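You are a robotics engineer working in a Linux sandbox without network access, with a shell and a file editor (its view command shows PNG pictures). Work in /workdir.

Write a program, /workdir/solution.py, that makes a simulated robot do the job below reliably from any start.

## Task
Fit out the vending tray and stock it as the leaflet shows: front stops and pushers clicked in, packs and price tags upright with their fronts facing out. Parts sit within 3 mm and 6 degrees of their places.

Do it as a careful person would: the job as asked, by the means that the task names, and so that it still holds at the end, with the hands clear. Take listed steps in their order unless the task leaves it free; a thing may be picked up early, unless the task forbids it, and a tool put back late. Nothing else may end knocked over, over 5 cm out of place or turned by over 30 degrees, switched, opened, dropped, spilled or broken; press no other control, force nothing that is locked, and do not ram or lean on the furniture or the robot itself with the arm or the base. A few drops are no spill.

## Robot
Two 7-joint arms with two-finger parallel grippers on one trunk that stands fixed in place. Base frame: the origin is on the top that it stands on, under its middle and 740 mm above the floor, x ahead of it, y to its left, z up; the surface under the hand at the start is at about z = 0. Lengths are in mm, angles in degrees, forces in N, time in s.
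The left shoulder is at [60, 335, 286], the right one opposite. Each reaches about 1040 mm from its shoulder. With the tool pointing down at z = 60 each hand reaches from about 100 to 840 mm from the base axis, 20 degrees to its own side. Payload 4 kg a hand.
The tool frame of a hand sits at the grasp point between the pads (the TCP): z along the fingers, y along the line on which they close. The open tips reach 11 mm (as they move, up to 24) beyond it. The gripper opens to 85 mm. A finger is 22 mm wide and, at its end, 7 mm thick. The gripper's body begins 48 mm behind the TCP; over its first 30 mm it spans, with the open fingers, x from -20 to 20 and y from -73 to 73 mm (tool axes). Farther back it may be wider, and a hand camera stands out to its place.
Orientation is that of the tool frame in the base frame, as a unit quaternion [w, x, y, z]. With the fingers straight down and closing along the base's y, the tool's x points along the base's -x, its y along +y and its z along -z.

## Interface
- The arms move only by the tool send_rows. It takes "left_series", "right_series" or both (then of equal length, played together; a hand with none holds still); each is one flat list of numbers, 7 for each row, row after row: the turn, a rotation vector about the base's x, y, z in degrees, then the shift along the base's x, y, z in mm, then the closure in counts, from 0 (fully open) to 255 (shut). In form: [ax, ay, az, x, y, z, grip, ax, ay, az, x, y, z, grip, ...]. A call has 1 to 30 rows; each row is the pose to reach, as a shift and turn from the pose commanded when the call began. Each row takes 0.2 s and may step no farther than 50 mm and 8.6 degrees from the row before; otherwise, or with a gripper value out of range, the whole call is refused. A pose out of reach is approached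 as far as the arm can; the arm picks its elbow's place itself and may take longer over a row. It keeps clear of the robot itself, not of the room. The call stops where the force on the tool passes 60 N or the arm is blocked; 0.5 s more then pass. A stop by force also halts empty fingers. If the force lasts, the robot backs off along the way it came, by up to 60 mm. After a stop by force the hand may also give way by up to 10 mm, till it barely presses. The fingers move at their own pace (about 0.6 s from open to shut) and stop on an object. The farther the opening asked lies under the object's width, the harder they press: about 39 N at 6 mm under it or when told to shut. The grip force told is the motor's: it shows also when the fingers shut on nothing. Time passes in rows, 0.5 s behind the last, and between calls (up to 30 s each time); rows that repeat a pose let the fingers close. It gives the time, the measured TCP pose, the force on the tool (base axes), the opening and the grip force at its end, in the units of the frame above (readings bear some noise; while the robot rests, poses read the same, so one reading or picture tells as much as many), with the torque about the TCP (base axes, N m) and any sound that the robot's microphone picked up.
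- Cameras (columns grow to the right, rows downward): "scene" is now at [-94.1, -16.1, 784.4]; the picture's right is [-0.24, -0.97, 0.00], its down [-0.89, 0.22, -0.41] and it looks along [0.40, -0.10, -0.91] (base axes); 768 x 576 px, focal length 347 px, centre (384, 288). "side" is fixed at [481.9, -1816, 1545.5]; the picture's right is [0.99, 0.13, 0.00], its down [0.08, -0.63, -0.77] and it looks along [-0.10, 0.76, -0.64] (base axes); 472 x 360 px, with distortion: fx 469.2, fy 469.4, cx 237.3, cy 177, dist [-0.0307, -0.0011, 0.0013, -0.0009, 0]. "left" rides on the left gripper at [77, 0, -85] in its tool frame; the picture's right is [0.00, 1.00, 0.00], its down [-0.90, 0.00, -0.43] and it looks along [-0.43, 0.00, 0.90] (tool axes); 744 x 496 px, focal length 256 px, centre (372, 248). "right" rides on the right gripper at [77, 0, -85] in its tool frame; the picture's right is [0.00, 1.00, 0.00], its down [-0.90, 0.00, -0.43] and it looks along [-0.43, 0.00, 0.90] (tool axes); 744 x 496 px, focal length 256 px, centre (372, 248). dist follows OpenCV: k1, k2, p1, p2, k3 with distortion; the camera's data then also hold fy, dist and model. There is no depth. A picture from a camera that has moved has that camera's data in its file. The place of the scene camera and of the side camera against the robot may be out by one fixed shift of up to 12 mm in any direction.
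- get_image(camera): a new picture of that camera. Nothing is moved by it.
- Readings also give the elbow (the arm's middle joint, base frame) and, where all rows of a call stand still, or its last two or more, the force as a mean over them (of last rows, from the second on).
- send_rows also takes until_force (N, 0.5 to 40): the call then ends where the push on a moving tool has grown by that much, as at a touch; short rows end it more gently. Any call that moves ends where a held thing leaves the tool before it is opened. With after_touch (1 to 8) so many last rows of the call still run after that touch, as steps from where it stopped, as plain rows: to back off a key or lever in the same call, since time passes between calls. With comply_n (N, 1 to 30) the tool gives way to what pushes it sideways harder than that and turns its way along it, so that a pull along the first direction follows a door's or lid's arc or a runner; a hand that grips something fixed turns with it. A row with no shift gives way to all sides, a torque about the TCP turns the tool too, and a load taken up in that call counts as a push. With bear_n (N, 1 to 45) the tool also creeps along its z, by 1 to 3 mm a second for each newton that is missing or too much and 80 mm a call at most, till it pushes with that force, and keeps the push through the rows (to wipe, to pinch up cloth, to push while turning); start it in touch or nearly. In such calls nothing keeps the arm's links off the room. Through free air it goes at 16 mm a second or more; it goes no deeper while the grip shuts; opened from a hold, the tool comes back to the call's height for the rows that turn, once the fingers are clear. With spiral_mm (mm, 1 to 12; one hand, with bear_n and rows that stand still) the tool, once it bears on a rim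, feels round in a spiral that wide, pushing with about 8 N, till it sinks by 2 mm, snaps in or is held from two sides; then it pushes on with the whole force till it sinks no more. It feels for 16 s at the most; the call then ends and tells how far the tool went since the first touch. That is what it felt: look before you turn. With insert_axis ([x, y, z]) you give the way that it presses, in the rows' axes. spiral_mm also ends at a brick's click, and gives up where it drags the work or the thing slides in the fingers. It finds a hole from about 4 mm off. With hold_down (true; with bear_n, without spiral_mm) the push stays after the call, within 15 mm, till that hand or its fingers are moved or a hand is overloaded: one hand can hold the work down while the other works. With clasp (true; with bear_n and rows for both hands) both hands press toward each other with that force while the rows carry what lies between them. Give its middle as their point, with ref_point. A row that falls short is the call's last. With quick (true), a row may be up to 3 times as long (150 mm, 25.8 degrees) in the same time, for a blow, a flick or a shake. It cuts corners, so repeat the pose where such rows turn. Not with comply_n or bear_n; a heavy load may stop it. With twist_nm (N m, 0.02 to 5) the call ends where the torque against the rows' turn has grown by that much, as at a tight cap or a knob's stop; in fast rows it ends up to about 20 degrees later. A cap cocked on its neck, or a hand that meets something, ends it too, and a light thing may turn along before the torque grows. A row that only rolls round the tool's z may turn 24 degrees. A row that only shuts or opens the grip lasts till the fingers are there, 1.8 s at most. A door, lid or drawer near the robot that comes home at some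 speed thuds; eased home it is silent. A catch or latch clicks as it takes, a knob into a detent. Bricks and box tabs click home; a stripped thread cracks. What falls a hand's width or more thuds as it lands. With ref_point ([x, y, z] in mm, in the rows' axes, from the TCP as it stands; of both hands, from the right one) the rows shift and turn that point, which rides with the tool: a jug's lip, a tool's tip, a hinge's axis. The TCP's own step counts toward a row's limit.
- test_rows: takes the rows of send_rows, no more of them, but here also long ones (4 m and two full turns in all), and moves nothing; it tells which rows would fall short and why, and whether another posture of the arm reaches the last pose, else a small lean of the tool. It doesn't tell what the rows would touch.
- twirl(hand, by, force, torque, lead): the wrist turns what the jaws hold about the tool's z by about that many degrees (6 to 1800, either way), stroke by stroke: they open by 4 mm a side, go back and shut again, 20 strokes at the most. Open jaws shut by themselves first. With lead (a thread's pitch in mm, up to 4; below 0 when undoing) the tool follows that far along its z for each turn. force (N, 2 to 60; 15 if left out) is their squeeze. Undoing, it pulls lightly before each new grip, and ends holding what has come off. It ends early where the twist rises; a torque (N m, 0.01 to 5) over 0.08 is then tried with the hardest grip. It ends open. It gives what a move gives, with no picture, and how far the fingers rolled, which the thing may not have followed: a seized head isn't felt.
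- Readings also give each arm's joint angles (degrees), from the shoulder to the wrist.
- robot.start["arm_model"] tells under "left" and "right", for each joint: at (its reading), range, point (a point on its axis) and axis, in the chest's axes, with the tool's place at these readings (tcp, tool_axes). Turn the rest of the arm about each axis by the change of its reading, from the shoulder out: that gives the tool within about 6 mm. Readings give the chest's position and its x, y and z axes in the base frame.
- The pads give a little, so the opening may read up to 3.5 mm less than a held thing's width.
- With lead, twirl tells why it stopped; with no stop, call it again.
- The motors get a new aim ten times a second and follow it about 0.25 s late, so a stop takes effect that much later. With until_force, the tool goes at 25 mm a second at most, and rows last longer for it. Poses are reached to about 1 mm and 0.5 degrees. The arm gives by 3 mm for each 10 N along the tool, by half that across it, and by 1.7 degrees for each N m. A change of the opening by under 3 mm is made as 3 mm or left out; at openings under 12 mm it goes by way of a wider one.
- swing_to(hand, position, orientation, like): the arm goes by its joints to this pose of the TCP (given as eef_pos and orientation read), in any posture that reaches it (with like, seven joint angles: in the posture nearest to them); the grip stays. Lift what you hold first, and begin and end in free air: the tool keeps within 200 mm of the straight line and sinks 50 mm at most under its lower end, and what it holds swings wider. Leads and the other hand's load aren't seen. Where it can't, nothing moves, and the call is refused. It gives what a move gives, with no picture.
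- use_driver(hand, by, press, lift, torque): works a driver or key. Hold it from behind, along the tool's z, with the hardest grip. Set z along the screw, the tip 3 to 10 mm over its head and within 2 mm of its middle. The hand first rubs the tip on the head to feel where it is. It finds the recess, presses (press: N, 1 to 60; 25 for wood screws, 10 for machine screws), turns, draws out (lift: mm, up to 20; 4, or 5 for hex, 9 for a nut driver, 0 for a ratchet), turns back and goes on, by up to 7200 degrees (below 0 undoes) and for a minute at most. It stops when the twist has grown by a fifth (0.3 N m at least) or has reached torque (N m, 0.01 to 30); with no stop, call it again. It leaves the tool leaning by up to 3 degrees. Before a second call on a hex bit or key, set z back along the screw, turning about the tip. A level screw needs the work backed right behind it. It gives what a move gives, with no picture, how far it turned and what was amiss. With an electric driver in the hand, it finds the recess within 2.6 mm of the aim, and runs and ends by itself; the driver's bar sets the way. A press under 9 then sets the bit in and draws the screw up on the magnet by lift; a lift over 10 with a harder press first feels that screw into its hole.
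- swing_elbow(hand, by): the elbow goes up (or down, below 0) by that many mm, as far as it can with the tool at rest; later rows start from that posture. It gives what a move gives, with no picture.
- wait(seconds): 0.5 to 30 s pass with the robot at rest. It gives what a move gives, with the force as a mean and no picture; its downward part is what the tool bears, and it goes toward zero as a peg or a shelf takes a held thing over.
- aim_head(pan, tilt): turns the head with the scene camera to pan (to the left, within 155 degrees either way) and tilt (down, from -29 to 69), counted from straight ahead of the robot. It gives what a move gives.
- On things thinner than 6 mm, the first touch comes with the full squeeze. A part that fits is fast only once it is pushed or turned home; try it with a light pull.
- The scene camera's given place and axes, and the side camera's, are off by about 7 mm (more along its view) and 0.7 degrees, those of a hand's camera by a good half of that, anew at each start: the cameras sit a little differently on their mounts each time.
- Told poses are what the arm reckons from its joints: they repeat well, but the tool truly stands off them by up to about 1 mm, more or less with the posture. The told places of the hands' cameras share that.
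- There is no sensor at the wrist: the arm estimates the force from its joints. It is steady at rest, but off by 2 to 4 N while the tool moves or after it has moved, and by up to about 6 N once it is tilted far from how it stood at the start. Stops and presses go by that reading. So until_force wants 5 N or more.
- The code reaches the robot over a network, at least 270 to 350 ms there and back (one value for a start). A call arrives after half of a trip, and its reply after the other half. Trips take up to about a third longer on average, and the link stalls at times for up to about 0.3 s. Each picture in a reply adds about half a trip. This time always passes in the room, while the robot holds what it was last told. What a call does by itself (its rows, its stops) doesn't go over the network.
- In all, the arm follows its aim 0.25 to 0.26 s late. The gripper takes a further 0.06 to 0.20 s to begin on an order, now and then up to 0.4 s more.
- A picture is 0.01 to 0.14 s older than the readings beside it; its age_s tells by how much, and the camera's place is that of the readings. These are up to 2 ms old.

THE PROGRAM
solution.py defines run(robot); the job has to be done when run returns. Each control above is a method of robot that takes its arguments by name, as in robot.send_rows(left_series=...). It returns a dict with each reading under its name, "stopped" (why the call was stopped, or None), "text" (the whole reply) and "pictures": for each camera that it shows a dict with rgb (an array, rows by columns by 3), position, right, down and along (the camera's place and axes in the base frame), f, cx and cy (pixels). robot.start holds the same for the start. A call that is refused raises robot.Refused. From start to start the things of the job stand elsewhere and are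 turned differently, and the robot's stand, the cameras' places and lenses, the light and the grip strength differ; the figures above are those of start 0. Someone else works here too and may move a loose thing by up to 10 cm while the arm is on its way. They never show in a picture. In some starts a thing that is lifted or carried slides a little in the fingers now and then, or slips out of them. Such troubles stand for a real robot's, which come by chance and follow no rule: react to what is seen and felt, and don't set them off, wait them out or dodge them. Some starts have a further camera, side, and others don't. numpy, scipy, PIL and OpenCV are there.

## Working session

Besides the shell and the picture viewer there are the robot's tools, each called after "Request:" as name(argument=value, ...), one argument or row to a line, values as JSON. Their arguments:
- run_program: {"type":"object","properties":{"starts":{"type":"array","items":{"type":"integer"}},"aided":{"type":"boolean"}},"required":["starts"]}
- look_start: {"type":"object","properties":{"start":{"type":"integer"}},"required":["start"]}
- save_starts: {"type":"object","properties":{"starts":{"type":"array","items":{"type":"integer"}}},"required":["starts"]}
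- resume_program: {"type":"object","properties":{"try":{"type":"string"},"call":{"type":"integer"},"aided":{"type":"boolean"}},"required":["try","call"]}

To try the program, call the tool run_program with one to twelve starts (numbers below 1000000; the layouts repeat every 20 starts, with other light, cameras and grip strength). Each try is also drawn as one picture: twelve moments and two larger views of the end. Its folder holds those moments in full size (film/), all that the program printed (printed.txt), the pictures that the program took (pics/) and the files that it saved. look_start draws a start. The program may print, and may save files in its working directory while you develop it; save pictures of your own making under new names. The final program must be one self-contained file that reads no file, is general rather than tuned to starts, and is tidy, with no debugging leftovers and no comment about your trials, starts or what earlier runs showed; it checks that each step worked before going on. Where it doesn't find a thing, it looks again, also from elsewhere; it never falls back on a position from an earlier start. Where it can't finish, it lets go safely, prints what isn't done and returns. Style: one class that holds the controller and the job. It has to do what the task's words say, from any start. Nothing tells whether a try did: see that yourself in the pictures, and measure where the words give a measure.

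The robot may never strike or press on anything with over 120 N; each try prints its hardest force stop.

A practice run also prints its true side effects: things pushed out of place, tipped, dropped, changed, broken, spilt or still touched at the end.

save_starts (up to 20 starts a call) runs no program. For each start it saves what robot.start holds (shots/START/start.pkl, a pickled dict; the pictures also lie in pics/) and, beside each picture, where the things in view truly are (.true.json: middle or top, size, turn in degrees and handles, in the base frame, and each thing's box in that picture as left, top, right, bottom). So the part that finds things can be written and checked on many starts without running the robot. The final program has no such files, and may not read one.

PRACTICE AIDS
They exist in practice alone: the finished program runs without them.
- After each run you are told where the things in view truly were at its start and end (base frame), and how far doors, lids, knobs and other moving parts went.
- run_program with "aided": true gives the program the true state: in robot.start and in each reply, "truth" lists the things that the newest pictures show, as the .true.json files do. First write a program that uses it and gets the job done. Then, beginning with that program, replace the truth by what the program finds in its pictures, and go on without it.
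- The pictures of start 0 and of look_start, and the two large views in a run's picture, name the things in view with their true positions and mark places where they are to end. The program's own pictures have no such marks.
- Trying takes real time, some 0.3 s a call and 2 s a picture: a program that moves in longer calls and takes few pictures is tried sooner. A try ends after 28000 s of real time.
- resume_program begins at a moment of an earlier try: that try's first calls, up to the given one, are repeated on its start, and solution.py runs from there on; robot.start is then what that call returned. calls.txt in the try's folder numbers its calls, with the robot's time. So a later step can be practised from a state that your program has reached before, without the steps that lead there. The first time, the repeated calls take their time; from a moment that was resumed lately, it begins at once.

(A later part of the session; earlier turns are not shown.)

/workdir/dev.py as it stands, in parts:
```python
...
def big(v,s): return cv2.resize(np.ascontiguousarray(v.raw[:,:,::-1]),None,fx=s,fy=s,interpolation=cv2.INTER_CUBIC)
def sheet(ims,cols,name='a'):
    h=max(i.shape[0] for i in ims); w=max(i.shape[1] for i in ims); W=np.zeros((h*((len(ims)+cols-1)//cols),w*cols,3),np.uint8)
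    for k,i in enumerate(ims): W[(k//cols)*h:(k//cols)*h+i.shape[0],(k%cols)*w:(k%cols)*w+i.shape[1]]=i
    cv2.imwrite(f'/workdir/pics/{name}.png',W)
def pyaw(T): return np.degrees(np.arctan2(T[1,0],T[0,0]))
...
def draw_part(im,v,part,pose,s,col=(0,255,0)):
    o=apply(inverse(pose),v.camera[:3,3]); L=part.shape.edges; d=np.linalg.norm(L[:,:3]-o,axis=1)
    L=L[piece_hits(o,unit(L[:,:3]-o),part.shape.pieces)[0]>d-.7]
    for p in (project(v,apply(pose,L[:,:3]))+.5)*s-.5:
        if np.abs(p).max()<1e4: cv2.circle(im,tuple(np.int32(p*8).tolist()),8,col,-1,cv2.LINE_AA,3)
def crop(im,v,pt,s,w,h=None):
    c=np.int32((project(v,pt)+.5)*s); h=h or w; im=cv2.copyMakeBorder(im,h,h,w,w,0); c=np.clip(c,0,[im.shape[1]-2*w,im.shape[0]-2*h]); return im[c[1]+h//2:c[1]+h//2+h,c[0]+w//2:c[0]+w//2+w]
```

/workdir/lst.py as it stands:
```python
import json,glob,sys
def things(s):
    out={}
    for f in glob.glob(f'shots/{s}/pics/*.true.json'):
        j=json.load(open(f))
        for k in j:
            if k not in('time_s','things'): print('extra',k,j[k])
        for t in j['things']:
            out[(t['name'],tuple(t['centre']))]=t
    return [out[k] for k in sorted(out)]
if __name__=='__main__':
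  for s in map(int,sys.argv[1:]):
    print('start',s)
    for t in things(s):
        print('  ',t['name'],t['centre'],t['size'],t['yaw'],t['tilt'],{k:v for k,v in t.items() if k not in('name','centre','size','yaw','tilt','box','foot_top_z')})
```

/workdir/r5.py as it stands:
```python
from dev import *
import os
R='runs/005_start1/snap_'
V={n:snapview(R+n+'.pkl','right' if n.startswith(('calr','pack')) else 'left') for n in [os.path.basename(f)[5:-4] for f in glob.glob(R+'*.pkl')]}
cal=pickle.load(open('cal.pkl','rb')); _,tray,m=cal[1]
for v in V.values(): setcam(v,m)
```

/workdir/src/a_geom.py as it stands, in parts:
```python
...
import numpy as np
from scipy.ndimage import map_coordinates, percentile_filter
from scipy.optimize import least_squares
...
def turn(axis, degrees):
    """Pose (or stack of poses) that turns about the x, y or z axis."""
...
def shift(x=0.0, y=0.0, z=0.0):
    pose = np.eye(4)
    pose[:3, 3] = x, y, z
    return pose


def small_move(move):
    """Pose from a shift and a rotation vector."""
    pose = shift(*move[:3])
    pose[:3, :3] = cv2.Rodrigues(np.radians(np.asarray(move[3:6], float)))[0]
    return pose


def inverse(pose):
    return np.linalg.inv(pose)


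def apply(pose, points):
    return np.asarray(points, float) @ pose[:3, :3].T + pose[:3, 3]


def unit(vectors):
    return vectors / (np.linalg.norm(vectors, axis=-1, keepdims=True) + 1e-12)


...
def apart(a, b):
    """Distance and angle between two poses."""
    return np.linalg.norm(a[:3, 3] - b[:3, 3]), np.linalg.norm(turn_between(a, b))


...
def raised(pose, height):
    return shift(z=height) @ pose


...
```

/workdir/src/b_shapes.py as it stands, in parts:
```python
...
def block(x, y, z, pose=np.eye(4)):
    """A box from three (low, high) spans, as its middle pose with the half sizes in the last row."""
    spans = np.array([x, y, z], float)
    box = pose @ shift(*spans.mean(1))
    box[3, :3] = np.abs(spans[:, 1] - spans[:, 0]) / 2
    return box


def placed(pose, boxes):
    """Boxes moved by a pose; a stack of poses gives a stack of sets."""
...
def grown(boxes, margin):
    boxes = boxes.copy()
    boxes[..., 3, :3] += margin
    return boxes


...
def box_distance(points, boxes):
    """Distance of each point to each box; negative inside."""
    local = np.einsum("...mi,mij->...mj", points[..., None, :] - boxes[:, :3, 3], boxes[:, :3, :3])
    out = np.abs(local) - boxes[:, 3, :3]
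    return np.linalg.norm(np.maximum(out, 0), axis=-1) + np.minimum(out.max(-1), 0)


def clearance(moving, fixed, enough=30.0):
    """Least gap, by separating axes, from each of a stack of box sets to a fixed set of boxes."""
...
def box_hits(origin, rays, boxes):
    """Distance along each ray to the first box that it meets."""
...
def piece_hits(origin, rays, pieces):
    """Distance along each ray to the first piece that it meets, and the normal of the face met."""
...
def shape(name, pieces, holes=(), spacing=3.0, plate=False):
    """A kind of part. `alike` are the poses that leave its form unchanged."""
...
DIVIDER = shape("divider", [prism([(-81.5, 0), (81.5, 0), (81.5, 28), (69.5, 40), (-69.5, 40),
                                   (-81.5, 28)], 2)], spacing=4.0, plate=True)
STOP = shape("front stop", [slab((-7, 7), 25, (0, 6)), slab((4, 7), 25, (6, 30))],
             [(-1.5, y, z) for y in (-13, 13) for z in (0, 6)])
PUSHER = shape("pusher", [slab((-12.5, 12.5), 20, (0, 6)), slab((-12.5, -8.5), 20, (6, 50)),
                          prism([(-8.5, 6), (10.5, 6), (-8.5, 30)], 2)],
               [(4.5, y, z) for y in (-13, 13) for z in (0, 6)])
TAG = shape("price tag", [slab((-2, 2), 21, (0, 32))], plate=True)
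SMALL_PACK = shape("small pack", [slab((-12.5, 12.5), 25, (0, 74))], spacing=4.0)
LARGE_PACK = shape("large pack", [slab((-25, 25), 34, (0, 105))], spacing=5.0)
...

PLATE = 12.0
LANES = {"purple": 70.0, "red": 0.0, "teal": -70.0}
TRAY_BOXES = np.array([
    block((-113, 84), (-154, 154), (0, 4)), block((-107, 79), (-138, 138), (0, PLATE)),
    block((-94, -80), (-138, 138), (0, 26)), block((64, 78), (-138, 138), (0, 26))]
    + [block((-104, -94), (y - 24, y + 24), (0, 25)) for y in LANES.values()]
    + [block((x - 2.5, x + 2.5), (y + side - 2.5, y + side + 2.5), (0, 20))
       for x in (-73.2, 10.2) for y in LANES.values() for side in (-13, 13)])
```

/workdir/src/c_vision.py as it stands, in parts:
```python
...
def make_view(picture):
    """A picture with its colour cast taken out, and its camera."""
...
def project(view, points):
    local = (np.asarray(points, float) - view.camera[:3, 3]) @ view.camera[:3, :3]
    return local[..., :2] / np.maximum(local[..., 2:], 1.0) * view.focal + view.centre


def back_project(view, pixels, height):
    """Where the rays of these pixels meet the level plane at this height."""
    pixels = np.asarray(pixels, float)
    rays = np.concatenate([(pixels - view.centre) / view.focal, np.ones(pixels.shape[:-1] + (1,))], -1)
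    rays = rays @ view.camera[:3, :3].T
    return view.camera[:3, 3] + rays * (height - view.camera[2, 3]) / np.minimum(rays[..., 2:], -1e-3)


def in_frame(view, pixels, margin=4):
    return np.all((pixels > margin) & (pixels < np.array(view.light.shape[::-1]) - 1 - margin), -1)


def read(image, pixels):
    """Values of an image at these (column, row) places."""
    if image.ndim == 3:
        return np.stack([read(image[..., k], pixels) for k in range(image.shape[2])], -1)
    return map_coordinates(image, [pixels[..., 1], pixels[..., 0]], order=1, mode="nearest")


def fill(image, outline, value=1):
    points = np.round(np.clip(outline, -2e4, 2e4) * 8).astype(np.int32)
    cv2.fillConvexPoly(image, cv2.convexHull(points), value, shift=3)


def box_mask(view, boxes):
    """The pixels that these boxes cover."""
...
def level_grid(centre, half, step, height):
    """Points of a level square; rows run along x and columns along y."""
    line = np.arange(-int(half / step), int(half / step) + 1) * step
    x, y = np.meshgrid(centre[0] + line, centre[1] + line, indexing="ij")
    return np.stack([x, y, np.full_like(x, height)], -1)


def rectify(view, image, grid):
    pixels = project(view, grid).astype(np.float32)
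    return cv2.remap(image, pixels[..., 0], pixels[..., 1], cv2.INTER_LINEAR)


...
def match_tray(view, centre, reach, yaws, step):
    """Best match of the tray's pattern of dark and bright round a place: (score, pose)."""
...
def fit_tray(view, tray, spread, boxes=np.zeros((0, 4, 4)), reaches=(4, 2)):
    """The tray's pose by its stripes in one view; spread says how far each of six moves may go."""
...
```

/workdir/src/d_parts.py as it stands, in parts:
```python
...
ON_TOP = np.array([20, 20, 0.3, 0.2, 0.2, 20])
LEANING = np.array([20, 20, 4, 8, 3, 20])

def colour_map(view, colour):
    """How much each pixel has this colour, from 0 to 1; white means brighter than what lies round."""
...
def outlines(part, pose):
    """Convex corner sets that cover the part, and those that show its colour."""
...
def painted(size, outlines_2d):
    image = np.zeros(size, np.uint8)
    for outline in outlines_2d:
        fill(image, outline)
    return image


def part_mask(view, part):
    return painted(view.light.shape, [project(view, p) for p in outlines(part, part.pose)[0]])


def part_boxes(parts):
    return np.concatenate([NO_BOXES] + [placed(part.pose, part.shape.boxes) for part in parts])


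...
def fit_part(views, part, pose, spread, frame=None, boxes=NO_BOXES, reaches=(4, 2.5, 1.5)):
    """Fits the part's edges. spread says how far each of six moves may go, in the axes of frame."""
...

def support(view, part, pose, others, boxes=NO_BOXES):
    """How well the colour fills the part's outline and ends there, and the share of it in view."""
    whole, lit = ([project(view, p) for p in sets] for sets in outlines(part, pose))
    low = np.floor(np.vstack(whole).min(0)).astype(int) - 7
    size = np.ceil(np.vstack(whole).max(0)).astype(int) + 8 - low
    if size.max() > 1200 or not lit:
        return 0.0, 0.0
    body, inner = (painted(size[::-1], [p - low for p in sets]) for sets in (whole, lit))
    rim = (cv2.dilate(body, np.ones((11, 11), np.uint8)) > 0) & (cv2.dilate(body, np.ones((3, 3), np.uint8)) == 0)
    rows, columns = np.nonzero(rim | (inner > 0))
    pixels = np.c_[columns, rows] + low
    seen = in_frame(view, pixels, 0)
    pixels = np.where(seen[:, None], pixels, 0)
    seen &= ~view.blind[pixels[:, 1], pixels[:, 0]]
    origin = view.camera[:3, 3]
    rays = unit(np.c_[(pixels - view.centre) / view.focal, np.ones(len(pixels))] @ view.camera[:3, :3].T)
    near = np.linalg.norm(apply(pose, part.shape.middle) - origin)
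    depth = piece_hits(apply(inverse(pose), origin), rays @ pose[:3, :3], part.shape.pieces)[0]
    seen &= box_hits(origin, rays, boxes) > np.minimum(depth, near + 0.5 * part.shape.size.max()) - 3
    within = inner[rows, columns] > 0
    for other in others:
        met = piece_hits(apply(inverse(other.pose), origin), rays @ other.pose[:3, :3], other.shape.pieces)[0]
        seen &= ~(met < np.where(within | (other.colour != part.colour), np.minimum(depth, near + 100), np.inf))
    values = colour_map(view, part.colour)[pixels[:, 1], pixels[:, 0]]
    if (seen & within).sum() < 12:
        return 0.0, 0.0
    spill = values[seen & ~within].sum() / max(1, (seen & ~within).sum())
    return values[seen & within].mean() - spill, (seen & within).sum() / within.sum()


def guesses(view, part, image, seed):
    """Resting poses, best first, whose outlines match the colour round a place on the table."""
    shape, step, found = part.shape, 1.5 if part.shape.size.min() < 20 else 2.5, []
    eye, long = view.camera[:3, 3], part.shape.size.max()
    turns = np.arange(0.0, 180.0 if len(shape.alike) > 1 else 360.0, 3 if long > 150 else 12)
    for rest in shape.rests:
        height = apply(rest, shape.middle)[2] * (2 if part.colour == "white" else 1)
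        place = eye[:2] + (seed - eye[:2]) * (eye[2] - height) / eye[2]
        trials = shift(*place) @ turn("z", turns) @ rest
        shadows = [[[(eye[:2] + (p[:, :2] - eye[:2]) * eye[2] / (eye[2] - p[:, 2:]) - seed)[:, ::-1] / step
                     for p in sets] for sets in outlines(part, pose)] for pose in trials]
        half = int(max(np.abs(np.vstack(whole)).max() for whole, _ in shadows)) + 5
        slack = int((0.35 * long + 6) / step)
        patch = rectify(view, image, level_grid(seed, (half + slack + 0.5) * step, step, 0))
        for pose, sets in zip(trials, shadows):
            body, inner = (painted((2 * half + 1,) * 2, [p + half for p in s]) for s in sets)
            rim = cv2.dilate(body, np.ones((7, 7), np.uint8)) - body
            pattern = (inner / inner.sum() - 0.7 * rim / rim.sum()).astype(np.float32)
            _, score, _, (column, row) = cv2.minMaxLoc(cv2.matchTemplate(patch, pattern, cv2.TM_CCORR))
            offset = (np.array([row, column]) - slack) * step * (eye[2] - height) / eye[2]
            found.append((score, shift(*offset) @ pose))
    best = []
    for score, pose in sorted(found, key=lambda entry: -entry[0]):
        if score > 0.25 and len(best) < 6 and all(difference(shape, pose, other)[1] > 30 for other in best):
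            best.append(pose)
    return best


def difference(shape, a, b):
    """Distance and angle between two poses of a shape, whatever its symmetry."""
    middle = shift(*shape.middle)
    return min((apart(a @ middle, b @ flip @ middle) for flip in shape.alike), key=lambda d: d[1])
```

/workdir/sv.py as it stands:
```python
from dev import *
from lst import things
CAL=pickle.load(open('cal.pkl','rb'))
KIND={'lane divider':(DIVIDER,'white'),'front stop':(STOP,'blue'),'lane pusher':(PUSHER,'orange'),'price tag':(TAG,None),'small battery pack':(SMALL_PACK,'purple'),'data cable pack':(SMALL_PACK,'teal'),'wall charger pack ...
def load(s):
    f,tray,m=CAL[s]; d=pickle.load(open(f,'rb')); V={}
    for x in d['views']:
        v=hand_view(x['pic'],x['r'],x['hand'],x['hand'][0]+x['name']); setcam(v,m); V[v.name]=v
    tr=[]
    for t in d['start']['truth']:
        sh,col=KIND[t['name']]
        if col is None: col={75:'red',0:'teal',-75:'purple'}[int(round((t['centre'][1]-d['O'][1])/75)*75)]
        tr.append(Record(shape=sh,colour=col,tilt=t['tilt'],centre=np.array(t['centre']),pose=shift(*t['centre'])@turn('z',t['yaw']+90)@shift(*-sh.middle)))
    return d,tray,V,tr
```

View /workdir/pics/a.png

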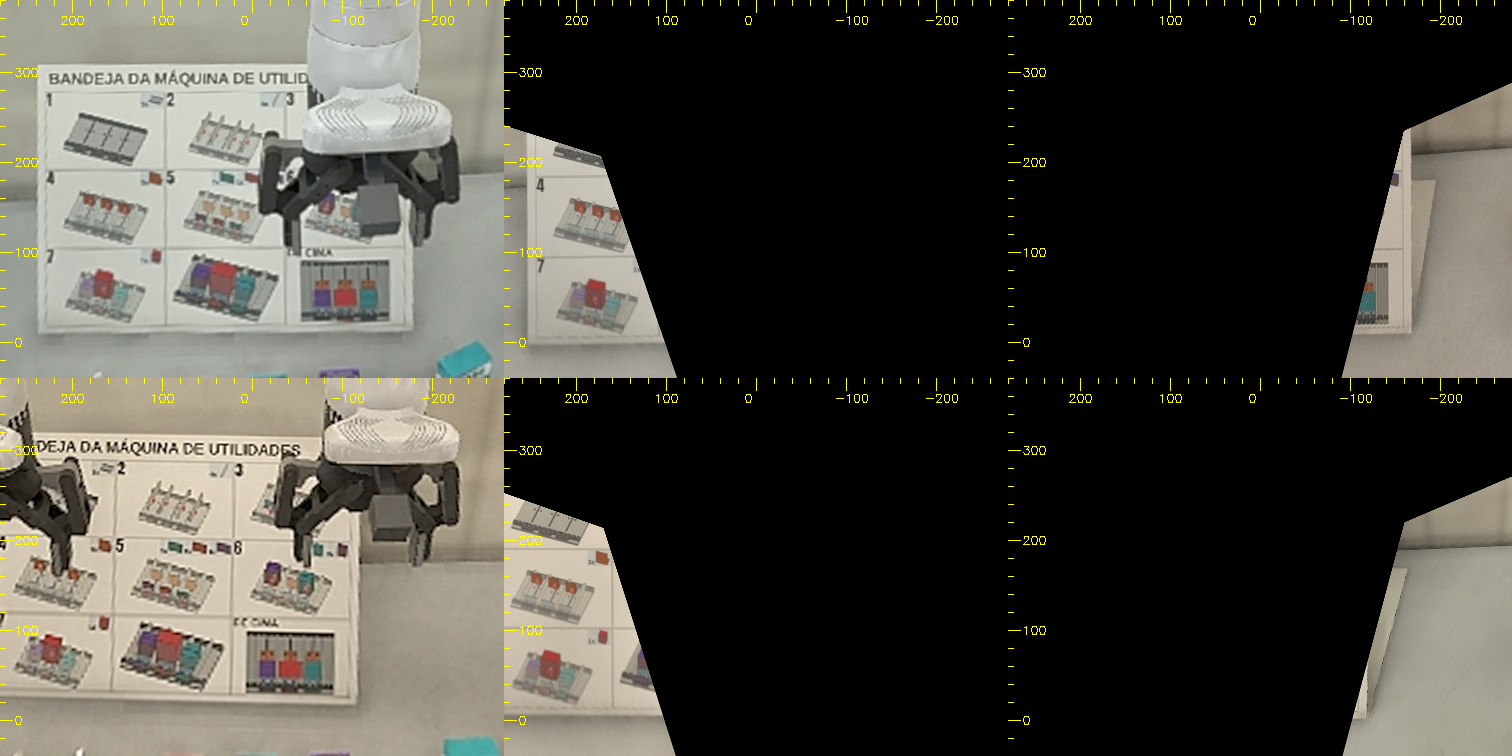

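```bash
cd /workdir
python3 - <<'E'
s=open('src/d_parts.py').read()
a=s.index('def support('); b=s.index('def guesses(')
s=s[:a]+'''def printed(part, points, normals):
    """Which of these surface points of a part bear a printed panel rather than its own colour."""
    found = np.zeros(len(points), bool)
    across, down = 2 * points[:, 1] / part.shape.size[1], 1 - points[:, 2] / part.shape.size[2]
    faces = normals[:, 0] < -0.9, normals[:, 0] > 0.9, np.abs(normals[:, 1]) > 0.9
    for face, panels in zip(faces, part.prints):
        for power, middle, wide, high in panels:
            found |= face & ((across / wide) ** power + ((down - middle) / high) ** power < 1)
    return found


def support(view, part, pose, others, boxes):
    """How well the colour fills the part's outline and ends there, for each way round it may be."""
    nothing = Record(scores=np.zeros(len(part.shape.alike)), share=0.0, pixels=0)
    whole, lit = ([project(view, p) for p in sets] for sets in outlines(part, pose))
    low = np.floor(np.vstack(whole).min(0)).astype(int) - 7
    size = np.ceil(np.vstack(whole).max(0)).astype(int) + 8 - low
    if size.max() > 1200 or not lit:
        return nothing
    body, inner = (painted(size[::-1], [p - low for p in sets]) for sets in (whole, lit))
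    rim = cv2.dilate(body, np.ones((11, 11), np.uint8)) > cv2.dilate(body, np.ones((3, 3), np.uint8))
    rows, columns = np.nonzero(rim | (inner > 0))
    some = np.linspace(0, len(rows) - 1, min(len(rows), 2500)).astype(int)
    pixels, within = np.c_[columns, rows][some] + low, inner[rows, columns][some] > 0
    seen = in_frame(view, pixels, 0)
    pixels[~seen] = 0
    seen &= ~view.blind[pixels[:, 1], pixels[:, 0]]
    origin = view.camera[:3, 3]
    rays = unit(np.c_[(pixels - view.centre) / view.focal, np.ones(len(pixels))] @ view.camera[:3, :3].T)
    start = apply(inverse(pose), origin)
    depth, normals = piece_hits(start, rays @ pose[:3, :3], part.shape.pieces)
    met = np.isfinite(depth)
    depth[~met] = np.linalg.norm(start - part.shape.middle)
    seen &= box_hits(origin, rays, boxes) > depth - 2
    for other in others:
        if np.linalg.norm(other.pose[:2, 3] - pose[:2, 3]) < 220:
            limit = np.where(within | (other.colour != part.colour), depth, np.inf)
            seen &= ~(piece_hits(apply(inverse(other.pose), origin), rays @ other.pose[:3, :3],
                                 other.shape.pieces)[0] < limit)
    values, own = colour_map(view, part.colour)[pixels[:, 1], pixels[:, 0]], seen & within & met
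    if own.sum() < 12:
        return nothing
    spill = values[seen & ~within].sum() / max(1, (seen & ~within).sum())
    points = start + depth[own, None] * (rays[own] @ pose[:3, :3])
    scores = [np.abs(values[own] - printed(part, apply(flip, points), normals[own] @ flip[:3, :3].T)).mean()
              for flip in part.shape.alike]
    return Record(scores=np.array(scores) - spill, share=own.sum() / (within & met).sum(),
                  pixels=own.sum() * len(rows) / len(some))


def judge(views, part, pose, others, boxes):
    """The part fitted to the views from this pose on: its pose, merit, and lead over other ways round."""
    hiding = np.concatenate([boxes, part_boxes(others)])
    views = [view for view in views if in_frame(view, project(view, apply(pose, part.shape.middle)), -20)]
    if not views:
        return Record(pose=pose, merit=0.0, lead=0.0, share=0.0)
    pose, edges = fit_part(views, part, pose, LEANING / 4, None, hiding, (5, 3))
    pose, edges = fit_part(views, part, pose, LEANING, None, hiding, (3, 2, 1.5))
    seen = [support(view, part, pose, others, boxes) for view in views]
    weights = np.array([np.sqrt(one.pixels) * one.share for one in seen]) + 1e-9
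    scores = np.average([one.scores for one in seen], 0, weights)
    lead = np.diff(np.sort(np.r_[-1, scores]))[-1] * weights.sum()
    return Record(pose=pose @ part.shape.alike[np.argmax(scores)], merit=(scores.max() + edges) / 2, lead=lead,
                  share=max(one.share for one in seen), parts=(scores.max(), edges))


'''+s[b:]+'''

def sought(views, part, others, boxes, tries=6):
    """Searches the views for a part of this kind that the other parts do not account for."""
    found = []
    for view in views:
        taken = box_mask(view, boxes[boxes[:, 2, 3] > 60]) | view.blind
        for other in others:
            taken |= cv2.dilate(part_mask(view, other), np.ones((5, 5), np.uint8)) > 0
        image = colour_map(view, part.colour) * ~taken
        grid = level_grid(back_project(view, view.centre - (0, 100), 0), min(1.0 * view.camera[2, 3] + 60, 750), 3.0, 0)
        mass = cv2.GaussianBlur(rectify(view, image, grid) * on_table(grid), (0, 0), 3.0)
        for _ in range(tries):
            _, most, _, (column, row) = cv2.minMaxLoc(mass)
            if most < 0.07:
                break
            seed = grid[row, column, :2]
            trials = [judge(views, part, pose, others, boxes) for pose in guesses(view, part, image, seed)]
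            best = max(trials, key=lambda trial: trial.merit, default=None)
            cv2.circle(mass, (column, row), 12, 0, -1)
            if best and best.merit > 0.4:
                found.append(best)
                if best.merit > 0.68:
                    return best
                mass *= cv2.dilate(rectify(view, part_mask(view, Record(**{**vars(part), "pose": best.pose})), grid),
                                   np.ones((7, 7), np.uint8)) == 0
    return max(found, key=lambda trial: trial.merit, default=None)


def on_table(points):
    return (np.abs(points[..., 0] - 225) < 425) & (np.abs(points[..., 1]) < 620)


def find_leaflet(view, bench):
    """The leaflet's foot, by its three rows of three drawings."""
    step, best = 4.0, (-1.0, None)
    u, w = np.meshgrid(np.arange(-210.0, 211.0, step), np.arange(0.0, 298.0, step))
    drawn = (np.abs((u + 66.5) % 133 - 66.5) < 45) & (np.abs((w - 6.5) % 87 - 43.5) < 27) & (w < 265)
    pattern = cv2.GaussianBlur(1 - drawn.astype(np.float32), (0, 0), 1.5)
    u, w = np.meshgrid(np.arange(-450.0, 451.0, step), w[:, 0])
    light = cv2.GaussianBlur(view.light, (0, 0), 1.2)
    for x, yaw in itertools.product(np.arange(130.0, 330.0, 6.0), np.arange(-20.0, 21.0, 2.0)):
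        foot = bench @ shift(x) @ turn("z", yaw)
        plane = rectify(view, light, apply(foot @ turn("y", 30), np.stack([0 * u, u, w], -1)))
        _, score, _, (column, _) = cv2.minMaxLoc(cv2.matchTemplate(plane, pattern, cv2.TM_CCOEFF_NORMED))
        if score > best[0]:
            best = score, foot @ shift(y=u[0, column] + 210)
    return best
'''
open('src/d_parts.py','w').write(s)
s=open('src/b_shapes.py').read()
a=s.index('PLATE = 12.0')
s=s[:a]+'''PLATE = 12.0
LANES = {"purple": 70.0, "red": 0.0, "teal": -70.0}
TRAY_BOXES = np.array([
    block((-113, 84), (-154, 154), (0, 4)), block((-107, 79), (-138, 138), (0, PLATE)),
    block((-94, -80.3), (-138, 138), (0, 26)), block((64, 78), (-138, 138), (0, 26))]
    + [block((-105.4, -95.4), (y - 24, y + 24), (0, 26)) for y in LANES.values()]
    + [block((x - 2.5, x + 2.5), (y + side - 2.5, y + side + 2.5), (0, 20))
       for x in (-73.2, 10.2) for y in LANES.values() for side in (-13, 13)])
RACK, HOLDER = shift(63.6, 260), shift(128.6)
BENCH_BOXES = np.array(
    [block((-58, 58), (-67, 67), (0, 4), RACK), block((-10.5, 10.5), (-114, 114), (0, 4), HOLDER)]
    + [block((x - 5, x + 5), (-67, 67), (0, 17), RACK) for x in (-53, 53)]
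    + [block((-5.5, 5.5), (y - 24, y + 24), (0, 14), HOLDER) for y in (-75, 0, 75)])
LEAFLET_BOXES = np.array([block((-6, 8), (-215, 215), (0, 302), turn("y", 30)),
                          block((-8, 6), (-215, 215), (0, 302), shift(297) @ turn("y", -30))])

# Printed panels on a front, a back and the sides: (2 for oval, middle from the top, half width, half height).
PACK_BACK, PACK_SIDES = [(12, 0.37, 0.8, 0.16), (12, 0.78, 0.6, 0.12)], [(12, 0.375, 2, 0.125)]
PACK_FRONTS = {"purple": [(2, 0.38, 0.6, 0.2), (2, 0.70, 0.93, 0.125)],
               "teal": [(12, 0.145, 0.9, 0.115), (2, 0.585, 0.62, 0.21)],
               "red": [(2, 0.39, 0.61, 0.2), (12, 0.705, 0.92, 0.105)]}
TAG_FRONT = [(12, 0.42, 0.88, 0.2)]
'''
open('src/b_shapes.py','w').write(s)
E
cat > t2.py <<'E'
from sv import *
def kinds():
    K=[(LARGE_PACK,'red')]+[(SMALL_PACK,c) for c in('purple','teal')for _ in range(2)]+[(PUSHER,'orange')]*3+[(STOP,'blue')]*3+[(TAG,c) for c in LANES]+[(DIVIDER,'white')]*4
    return [Record(shape=s,colour=c,prints=(PACK_FRONTS[c],PACK_BACK,PACK_SIDES) if s in(LARGE_PACK,SMALL_PACK) else (TAG_FRONT,) if s is TAG else ()) for s,c in K]
for s in map(int,sys.argv[1:]):
    d,tray,V,tr=load(s); bench=shift(*tray[:2,3]); t0=time.time()
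    sv=make_view(d['start']['pictures']['scene']); sc,T=match_tray(sv,(350,0),300,range(-30,31,3),3)
    T,e,n=fit_tray(sv,T,np.array([5,5,5,.5,.5,2]),reaches=(3,2)); sv.camera=tray@inverse(T)@sv.camera
    ls,L=find_leaflet(sv,bench)
    boxes=np.concatenate([placed(tray,TRAY_BOXES),placed(bench,BENCH_BOXES),placed(L,LEAFLET_BOXES)])
    views=[V[k] for k in('ls0','ls1','rs0','rs1','lc0','rc0')]; known=[]; txt=f'{s}: leaf {ls:.2f} {(L-bench)[:2,3]} {pyaw(L):.0f} |'
    for p in kinds():
        f=sought(views,p,known,boxes)
        if f is None: txt+=f' {p.shape.name[:3]}-{p.colour[:2]} NONE'; continue
        p.pose=f.pose; known.append(p)
        c=apply(p.pose,p.shape.middle); m=[t for t in tr if t.shape is p.shape and np.linalg.norm(t.centre-c)<16]
        txt+=f' {p.shape.name[0]}{p.colour[0]} {f.merit:.2f}'
        tilt=np.degrees(np.arccos(p.pose[2,2]))
        if not m: txt+=f'[{c[0]:.0f},{c[1]:.0f},t{tilt:.0f}]'
        elif m[0].tilt>3: txt+=f'(t{tilt:.0f}/{m[0].tilt})'
        else:
            e,a=apart(p.pose@shift(*p.shape.middle),m[0].pose@shift(*p.shape.middle)) if p.shape is not DIVIDER else difference(DIVIDER,p.pose,m[0].pose)
            if e>2 or a>3: txt+=f'(!{e:.1f},{a:.0f})'
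        if p.prints: txt+=f'L{f.lead:.0f}'
    print(txt,f'{time.time()-t0:.0f}s',flush=True)
    pickle.dump([(p.shape.name,p.colour,p.pose) for p in known]+[L],open(f'/tmp/found{s}.pkl','wb'))
E
export OMP_NUM_THREADS=1; (python3 t2.py 0 1 2 3 7 8 10 > /tmp/a.txt 2>&1 &  python3 t2.py 12 13 14 15 17 18 19 > /tmp/b.txt 2>&1; wait); cat /tmp/a.txt /tmp/b.txt
```

```text
Still running in the background as job /tmp/bash_jobs.1000/7686740d1778 (pid 2511).
```

```bash
cat /tmp/a.txt /tmp/b.txt
```

```text
0: leaf 0.47 [210.23  31.92] -4 | lr 0.72(!3.4,2)L3 sp 0.69(!3.3,3)L1 sp 0.53(!3.3,5)L7 st 0.63(!4.2,5)L16 st 0.56(!2.8,1)L26 po 0.76(!4.3,2) po 0.79[124,-464,t91] po 0.65(!3.3,1) fb 0.73(!2.5,1) fb 0.82[216,304,t1] fb 0.67(t113/116) pri-pu NONE pr 0.74(!5.3,1)L3 pri-te NONE dw 0.78(t92/90) dw 0.74(t92/90) dw 0.49[-8,431,t0] dw 0.47[-46,480,t88] 147s
1: leaf 0.30 [208.12  43.57] -8 | lr 0.76L13 sp 0.79(!4.8,5)L4 sp 0.65(!0.9,3)L1 st 0.60(!2.3,2)L26 st 0.62L7 po 0.78 po 0.82[377,-328,t89] po 0.66 fb 0.90(!2.1,1) fb 0.84[295,405,t0] fb 0.70(!0.6,5) pp 0.75(!5.3,1)L3 pr 0.69(!5.2,2)L3 pri-te NONE dw 0.78 div-wh NONE div-wh NONE div-wh NONE 161s
2: leaf 0.38 [210.79 -39.9 ] 4 | lr 0.68(!2.8,1)L3 sp 0.77L3 sp 0.76(!2.1,2)L2 st 0.67L17 st 0.64L2 po 0.80 po 0.68 po 0.85[151,-510,t89] fb 0.92 fb 0.88[215,276,t1] fb 0.86[162,9,t6] pp 0.77(!5.3,1)L3 pr 0.72(!5.4,0)L3 pri-te NONE dw 0.93(t85/84) dw 0.82 dw 0.83 dw 0.78 36s
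3: leaf 0.56 [205.03 106.95] -8 | lr 0.83(!2.2,1)L9 sp 0.70(!3.0,1)L3 sp 0.78L14 st 0.63L25 st 0.62(!2.5,4)L3 po 0.77 po 0.76 po 0.83[142,-498,t1] fb 0.90[118,232,t114] fb 0.88(t112/116) fb 0.79 pp 0.77(!5.5,1)L3 pri-re NONE pt 0.68(!5.9,1)L7 dw 0.83 div-wh NONE div-wh NONE div-wh NONE 107s
7: leaf 0.43 [179.53 127.92] 2 | lr 0.75(!3.5,1)L3 sp 0.66L5 sp 0.74L4 st 0.65(!3.1,3)L14 st 0.63(!1.5,3)L14 po 0.78 po 0.80[202,-408,t1] pus-or NONE fb 0.74(t113/116) fb 0.82[167,279,t0] fb 0.78(!2.3,1) pp 0.77(!5.6,1)L3 pr 0.70(!6.4,2)L3 pt 0.67(!6.8,1)L7 dw 0.81(t90/90) dw 0.69(!2.4,3) dw 0.71 dw 0.65(!2.3,1) 116s
12: leaf 0.51 [187.62 -91.5 ] 6 | lr 0.72(!3.4,2)L7 sp 0.72L7 sp 0.71L8 st 0.68L10 st 0.65(!2.0,1)L13 po 0.72 po 0.77 po 0.87[151,-451,t90] fb 0.91[288,387,t114] fb 0.84(!0.8,3) fb 0.78 pp 0.74(!5.9,0)L3 pr 0.72(!5.4,1)L3 pri-te NONE dw 0.84 div-wh NONE div-wh NONE div-wh NONE 134s
13: leaf 0.42 [232.7   95.77] -4 | lr 0.82(!2.1,1)L16 sp 0.80L5 sp 0.74L2 st 0.75L16 st 0.73(!2.3,2)L33 po 0.76 po 0.77 po 0.87[295,-475,t91] fb 0.89[159,216,t1] fb 0.80 fb 0.85 pp 0.80(!6.1,1)L3 pr 0.68(!6.0,1)L3 pt 0.66(!5.7,1)L7 dw 0.70(!12.4,1) dw 0.80 dw 0.71(!2.8,7) dw 0.73(!2.3,6) 49s
14: leaf 0.37 [232.  -8.] 0 | lr 0.72(!3.3,3)L7 sp 0.76(!3.6,2)L6 sp 0.67L3 st 0.60(!2.7,3)L23 st 0.62(!2.5,1)L3 po 0.78 po 0.80(!2.6,1) po 0.84[168,-419,t1] fb 0.86[69,229,t113] fb 0.76(t116/116) fb 0.81(!2.1,2) pp 0.77(!5.6,2)L3 pr 0.73(!5.6,1)L3 pt 0.71(!5.2,2)L7 dw 0.52[243,126,t2] div-wh NONE div-wh NONE div-wh NONE 169s
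15: leaf 0.43 [202.27 -59.67] 6 | lr 0.68(!3.4,3)L18 sp 0.71(!2.8,2)L2 sp 0.60(!2.0,0)L4 st 0.60L20 st 0.60(!2.6,1)L9 po 0.80(!4.4,2) po 0.75(!3.3,1) po 0.76[291,-457,t1] fb 0.85(!2.4,1) fb 0.88[259,236,t0] fb 0.51[477,-101,t115] pp 0.67(!5.8,1)L3 pr 0.72(!6.5,1)L3 pri-te NONE dw 0.63(!3.6,2) dw 0.60(!2.4,3) dw 0.60(!3.3,3) dw 0.59 169s
```

```bash
cd /workdir && kill -- -$(cat /tmp/bash_jobs.1000/7686740d1778/pid); cat > v1.py <<'E'
from sv import *
ims=[]
for s,n in [(1,'ls0'),(14,'ls1'),(0,'ls0')]:
    d,tray,V,tr=load(s); v=V[n]
    ims.append(np.vstack([big(v,1)[:300,130:630],cv2.cvtColor(np.uint8(colour_map(v,'white')*255),cv2.COLOR_GRAY2BGR)[:300,130:630]]))
d,tray,V,tr=load(1)
for n,c in [('lc1','purple'),('lc0','teal'),('rc1','red')]:
    v=V[n]; t=[t for t in tr if t.shape is TAG and t.colour==c][0]; im=big(v,5); draw_part(im,v,t,t.pose,5); ims.append(crop(im,v,t.centre,5,500,300))
sheet(ims,3); im=cv2.imread('pics/a.png'); cv2.imwrite('pics/a.png',im[:900])
E
python3 v1.py
```

```text
(no output)
```

View /workdir/pics/a.png

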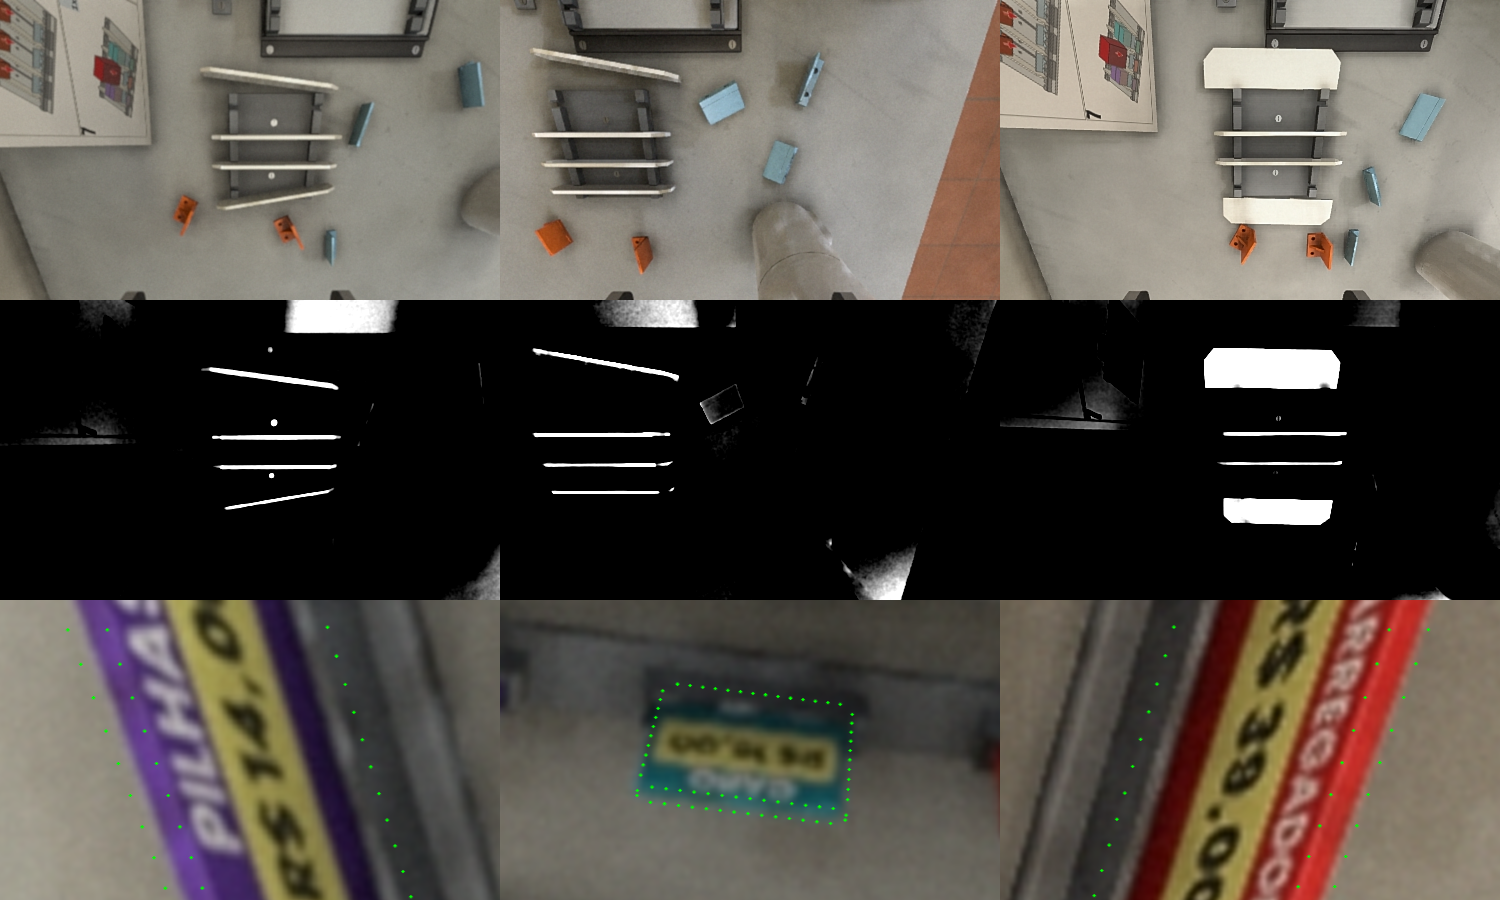

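```bash
cd /workdir && python3 - <<'E'
s=open('src/c_vision.py').read()
a=s.index('def read('); b=s.index('def fill(')
s=s[:a]+'''def read(image, pixels):
    """Values of an image at a table of (column, row) places."""
    if not pixels.size:
        return np.zeros(pixels.shape[:2] + image.shape[2:])
    return cv2.remap(image, pixels.astype(np.float32), None, cv2.INTER_LINEAR, borderMode=cv2.BORDER_REPLICATE)


'''+s[b:]
open('src/c_vision.py','w').write(s)
s=open('src/d_parts.py').read()
a=s.index('def judge('); b=s.index('def difference(')
s=s[:a]+'''def resting(part, pose, boxes):
    """The nearest pose in which the part rests level on the table or on a low top."""
    middle = apply(pose, part.shape.middle)
    tops = boxes[:, 2, 3] + boxes[:, 3, 2]
    under = (tops <= PLATE) & (box_distance(middle * (1, 1, 0) + Z, boxes) < 0)
    ups = [(rest @ flip)[2, :3] for rest in part.shape.rests for flip in part.shape.alike]
    up = max(ups, key=lambda up: up @ pose[2, :3])
    lean = Rotation.align_vectors([Z], [pose[:3, :3] @ up])[0].as_rotvec(degrees=True)
    level = shift(*middle) @ small_move(np.r_[0, 0, 0, lean]) @ shift(*-middle) @ pose
    return raised(level, tops[under].max(initial=0) - apply(level, part.shape.points)[:, 2].min())


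def rate(views, part, pose, spread, others, boxes, reaches):
    """The part fitted from this pose on: its pose, merit, and lead over the other ways round."""
    pose, edges = fit_part(views, part, pose, spread, None, np.concatenate([boxes, part_boxes(others)]), reaches)
    seen = [support(view, part, pose, others, boxes) for view in views]
    weights = np.array([np.sqrt(one.pixels) * one.share for one in seen]) + 1e-9
    scores = np.average([one.scores for one in seen], 0, weights)
    return Record(pose=pose @ part.shape.alike[np.argmax(scores)], merit=(scores.max() + edges) / 2,
                  lead=np.diff(np.sort(np.r_[-1, scores]))[-1] * weights.sum(),
                  share=max(one.share for one in seen), parts=(scores.max(), edges))


def best_views(views, part, pose, most=3):
    """The nearest of the views that have the place in sight."""
    middle = apply(pose, part.shape.middle)
    places = [(view, project(view, middle)) for view in views]
    usable = [view for view, pixel in places
              if in_frame(view, pixel, 0) and not view.blind[int(pixel[1]), int(pixel[0])]]
    return sorted(usable, key=lambda view: np.linalg.norm(view.camera[:3, 3] - middle))[:most]


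def judge(views, part, poses, others, boxes):
    """The best fit from any of these poses: level unless the pictures clearly show a lean."""
    views = best_views(views, part, poses[0]) or views[:1]
    best = max((rate(views, part, resting(part, pose, boxes), ON_TOP, others, boxes, (6, 3, 1.5))
                for pose in poses), key=lambda trial: trial.merit)
    leaning = rate(views, part, best.pose, LEANING, others, boxes, (5, 4, 2.5, 1.5))
    leaning.merit -= 0.04
    return max(best, leaning, key=lambda trial: trial.merit)


def matches(view, part, image, seed, turns):
    """Resting poses whose outlines match the colour round a place on the table, with their scores."""
    shape, eye, found = part.shape, view.camera[:3, 3], []
    step = 1.5 if shape.size.max() < 60 else 2.0
    for rest in shape.rests:
        height = apply(rest, shape.middle)[2] * (2 if part.colour == "white" else 1)
        scale = (eye[2] - height) / eye[2]
        trials = shift(*eye[:2] + (seed - eye[:2]) * scale) @ turn("z", turns) @ rest
        shadows = [[[(eye[:2] + (p[:, :2] - eye[:2]) * eye[2] / (eye[2] - p[:, 2:]) - seed)[:, ::-1] / step
                     for p in sets] for sets in outlines(part, pose)] for pose in trials]
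        half = min(int(max(np.abs(np.vstack(whole)).max() for whole, _ in shadows)) + 5, 150)
        slack = int((0.2 * shape.size.max() + 8) / step)
        patch = rectify(view, image, level_grid(seed, (half + slack + 0.5) * step, step, 0))
        for pose, sets in zip(trials, shadows):
            body, inner = (painted((2 * half + 1,) * 2, [p + half for p in s]) for s in sets)
            rim = cv2.dilate(body, np.ones((7, 7), np.uint8)) - body
            pattern = (inner / (inner.sum() + 1) - 0.8 * rim / (rim.sum() + 1)).astype(np.float32)
            _, score, _, (column, row) = cv2.minMaxLoc(cv2.matchTemplate(patch, pattern, cv2.TM_CCORR))
            found.append((score, shift(*(np.array([row, column]) - slack) * step * scale) @ pose))
    return found


def guesses(view, part, boxes):
    """Places where this view may show a part of this kind: (score, pose), best first."""
    key = part.shape.name, part.colour
    if key in view.maps:
        return view.maps[key]
    image = colour_map(view, part.colour) * ~(view.blind | box_mask(view, boxes[boxes[:, 2, 3] > 60]))
    if part.prints:
        image = cv2.morphologyEx(image, cv2.MORPH_CLOSE, np.ones((9, 9), np.uint8))
    grid = level_grid(back_project(view, view.centre - (0, 100), 0), min(view.camera[2, 3] + 60, 750), 3.0, 0)
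    flat = (rectify(view, image, grid) * on_table(grid)).astype(np.float32)
    long = part.shape.size.max() > 150
    mass = cv2.GaussianBlur(flat, (0, 0), 1.5 if long else 3.0) - cv2.GaussianBlur(flat, (0, 0), 15)
    slope = sum(k * s for k, s in zip((1, 1j), np.gradient(cv2.GaussianBlur(flat, (0, 0), 1.0)))) ** 2
    found = []
    for _ in range(40 if long else 8):
        _, most, _, (column, row) = cv2.minMaxLoc(mass)
        if most < 0.12:
            break
        cv2.circle(mass, (column, row), 10 if long else 12, 0, -1)
        turns = np.arange(0.0, 180.0 if len(part.shape.alike) > 1 else 360.0, 12)
        if long:
            across = np.angle(slope[max(row - 9, 0):row + 10, max(column - 9, 0):column + 10].sum(), True) / 2
            turns = across + np.array([87.5, 90, 92.5, 270])
        found += matches(view, part, image, grid[row, column, :2], turns)
    kept = view.maps[key] = []
    for score, pose in sorted(found, key=lambda entry: -entry[0]):
        if score > 0.25 and len(kept) < 30 and not any(
                gap < 0.15 * part.shape.size.max() and angle < 30
                for gap, angle in (difference(part.shape, pose, other) for _, other in kept)):
            kept.append((score, pose))
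    return kept


'''+s[b:]
a=s.index('def sought('); b=s.index('def on_table(')
s=s[:a]+'''def sought(views, part, others, boxes, tries=5):
    """Searches the views for a part of this kind that the other parts do not account for."""
    taken = np.concatenate([grown(part_boxes(others), 3), grown(boxes[boxes[:, 2, 3] > 60], 10)])
    left = sorted(((score - np.linalg.norm(view.camera[:3, 3] - pose[:3, 3]) / 2500, pose)
                   for view in views for score, pose in guesses(view, part, boxes)), key=lambda entry: -entry[0])
    left = [(apply(pose, part.shape.middle), pose) for _, pose in left]
    left = [(middle, pose) for middle, pose in left if box_distance(middle, taken).min(initial=1) > 0]
    best = Record(merit=0.0)
    while left and tries and best.merit < SURE:
        near = [np.linalg.norm(middle - left[0][0]) < 25 for middle, _ in left]
        poses = []
        for (_, pose), close in zip(left, near):
            if close and len(poses) < 6 and all(difference(part.shape, pose, p)[1] > 15 for p in poses):
                poses.append(pose)
        left, tries = [entry for entry, close in zip(left, near) if not close], tries - 1
        found = judge(views, part, poses, others, boxes)
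        if found.merit > best.merit and clearance(placed(found.pose, grown(part.shape.boxes, -1.9)),
                                                  part_boxes(others)) > -1:
            best = found
    return best


'''+s[b:]
s=s.replace('LEANING = np.array([20, 20, 4, 8, 3, 20])','LEANING = np.array([20, 20, 3, 8, 2, 20])\nSURE, LIKELY = 0.66, 0.52')
s=s.replace('''    return min((apart(a @ middle, b @ flip @ middle) for flip in shape.alike), key=lambda d: d[1])''','''    cosine = max(np.sum(a[:3, :3] * (b @ flip)[:3, :3]) - 1 for flip in shape.alike) / 2
    return np.linalg.norm(apply(a - b, shape.middle)), np.degrees(np.arccos(np.clip(cosine, -1, 1)))''').replace('''    middle = shift(*shape.middle)
    cosine''','    cosine')
open('src/d_parts.py','w').write(s)
s=open('t2.py').read()
s=s.replace("if f is None: txt+=f' {p.shape.name[:3]}-{p.colour[:2]} NONE'; continue","if f.merit<.4: txt+=f' {p.shape.name[:3]}-{p.colour[:2]} NONE'; continue")
open('t2.py','w').write(s)
E
sed -i 's/from scipy.ndimage import map_coordinates, percentile_filter/from scipy.ndimage import percentile_filter/' src/a_geom.py
export OMP_NUM_THREADS=1; timeout 300 python3 -m cProfile -s tottime t2.py 0 2>&1 | head -24 | cut -c1-600
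```

```text
0: leaf 0.47 [210.23  31.92] -4 | lr 0.68(!3.4,2)L3 sp 0.64(!2.4,3)L1 sp 0.59(!2.2,4)L9 st 0.60(!4.3,5)L16 st 0.54(!2.8,2)L14 po 0.77[125,-464,t90] po 0.75(!3.7,0) po 0.65(!3.3,1) fb 0.81(!3.3,1) fb 0.81[216,305,t0] fb 0.60(t111/116) pp 0.58[112,-270,t0]L0 pri-re NONE pri-te NONE dw 0.84(t91/90) dw 0.73(t92/90) dw 0.78(!5.2,1) div-wh NONE 50s
         7410895 function calls (7392568 primitive calls) in 51.155 seconds

   Ordered by: internal time

   ncalls  tottime  percall  cumtime  percall filename:lineno(function)
    16520   13.958    0.001   13.958    0.001 {built-in method numpy._core._multiarray_umath.c_einsum}
   389262   11.082    0.000   11.082    0.000 {method 'reduce' of 'numpy.ufunc' objects}
    15121    8.676    0.001    8.676    0.001 {matchTemplate}
    76291    1.347    0.000    1.359    0.000 c_vision.py:35(project)
     7050    1.306    0.000   24.040    0.003 b_shapes.py:62(box_hits)
     2605    0.998    0.000    1.001    0.000 d_parts.py:122(printed)
      344    0.956    0.003   11.216    0.033 d_parts.py:214(matches)
    12580    0.866    0.000    2.221    0.000 b_shapes.py:96(piece_hits)
   151986    0.668    0.000    0.695    0.000 a_geom.py:52(apply)
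    17499    0.609    0.000    0.609    0.000 {remap}
      958    0.523    0.001   15.866    0.017 d_parts.py:133(support)
     3044    0.479    0.000   16.358    0.005 d_parts.py:54(part_edges)
   156436    0.392    0.000    0.769    0.000 d_parts.py:271(<genexpr>)
    24150    0.328    0.000    2.037    0.000 d_parts.py:96(errors)
    84996    0.280    0.000    0.632    0.000 _linalg.py:2623(norm)
    22656    0.258    0.000    0.691    0.000 c_vision.py:111(<genexpr>)
   111960    0.251    0.000    0.283    0.000 _methods.py:98(_clip)
     5664    0.234    0.000    0.988    0.000 c_vision.py:107(profiles)
```

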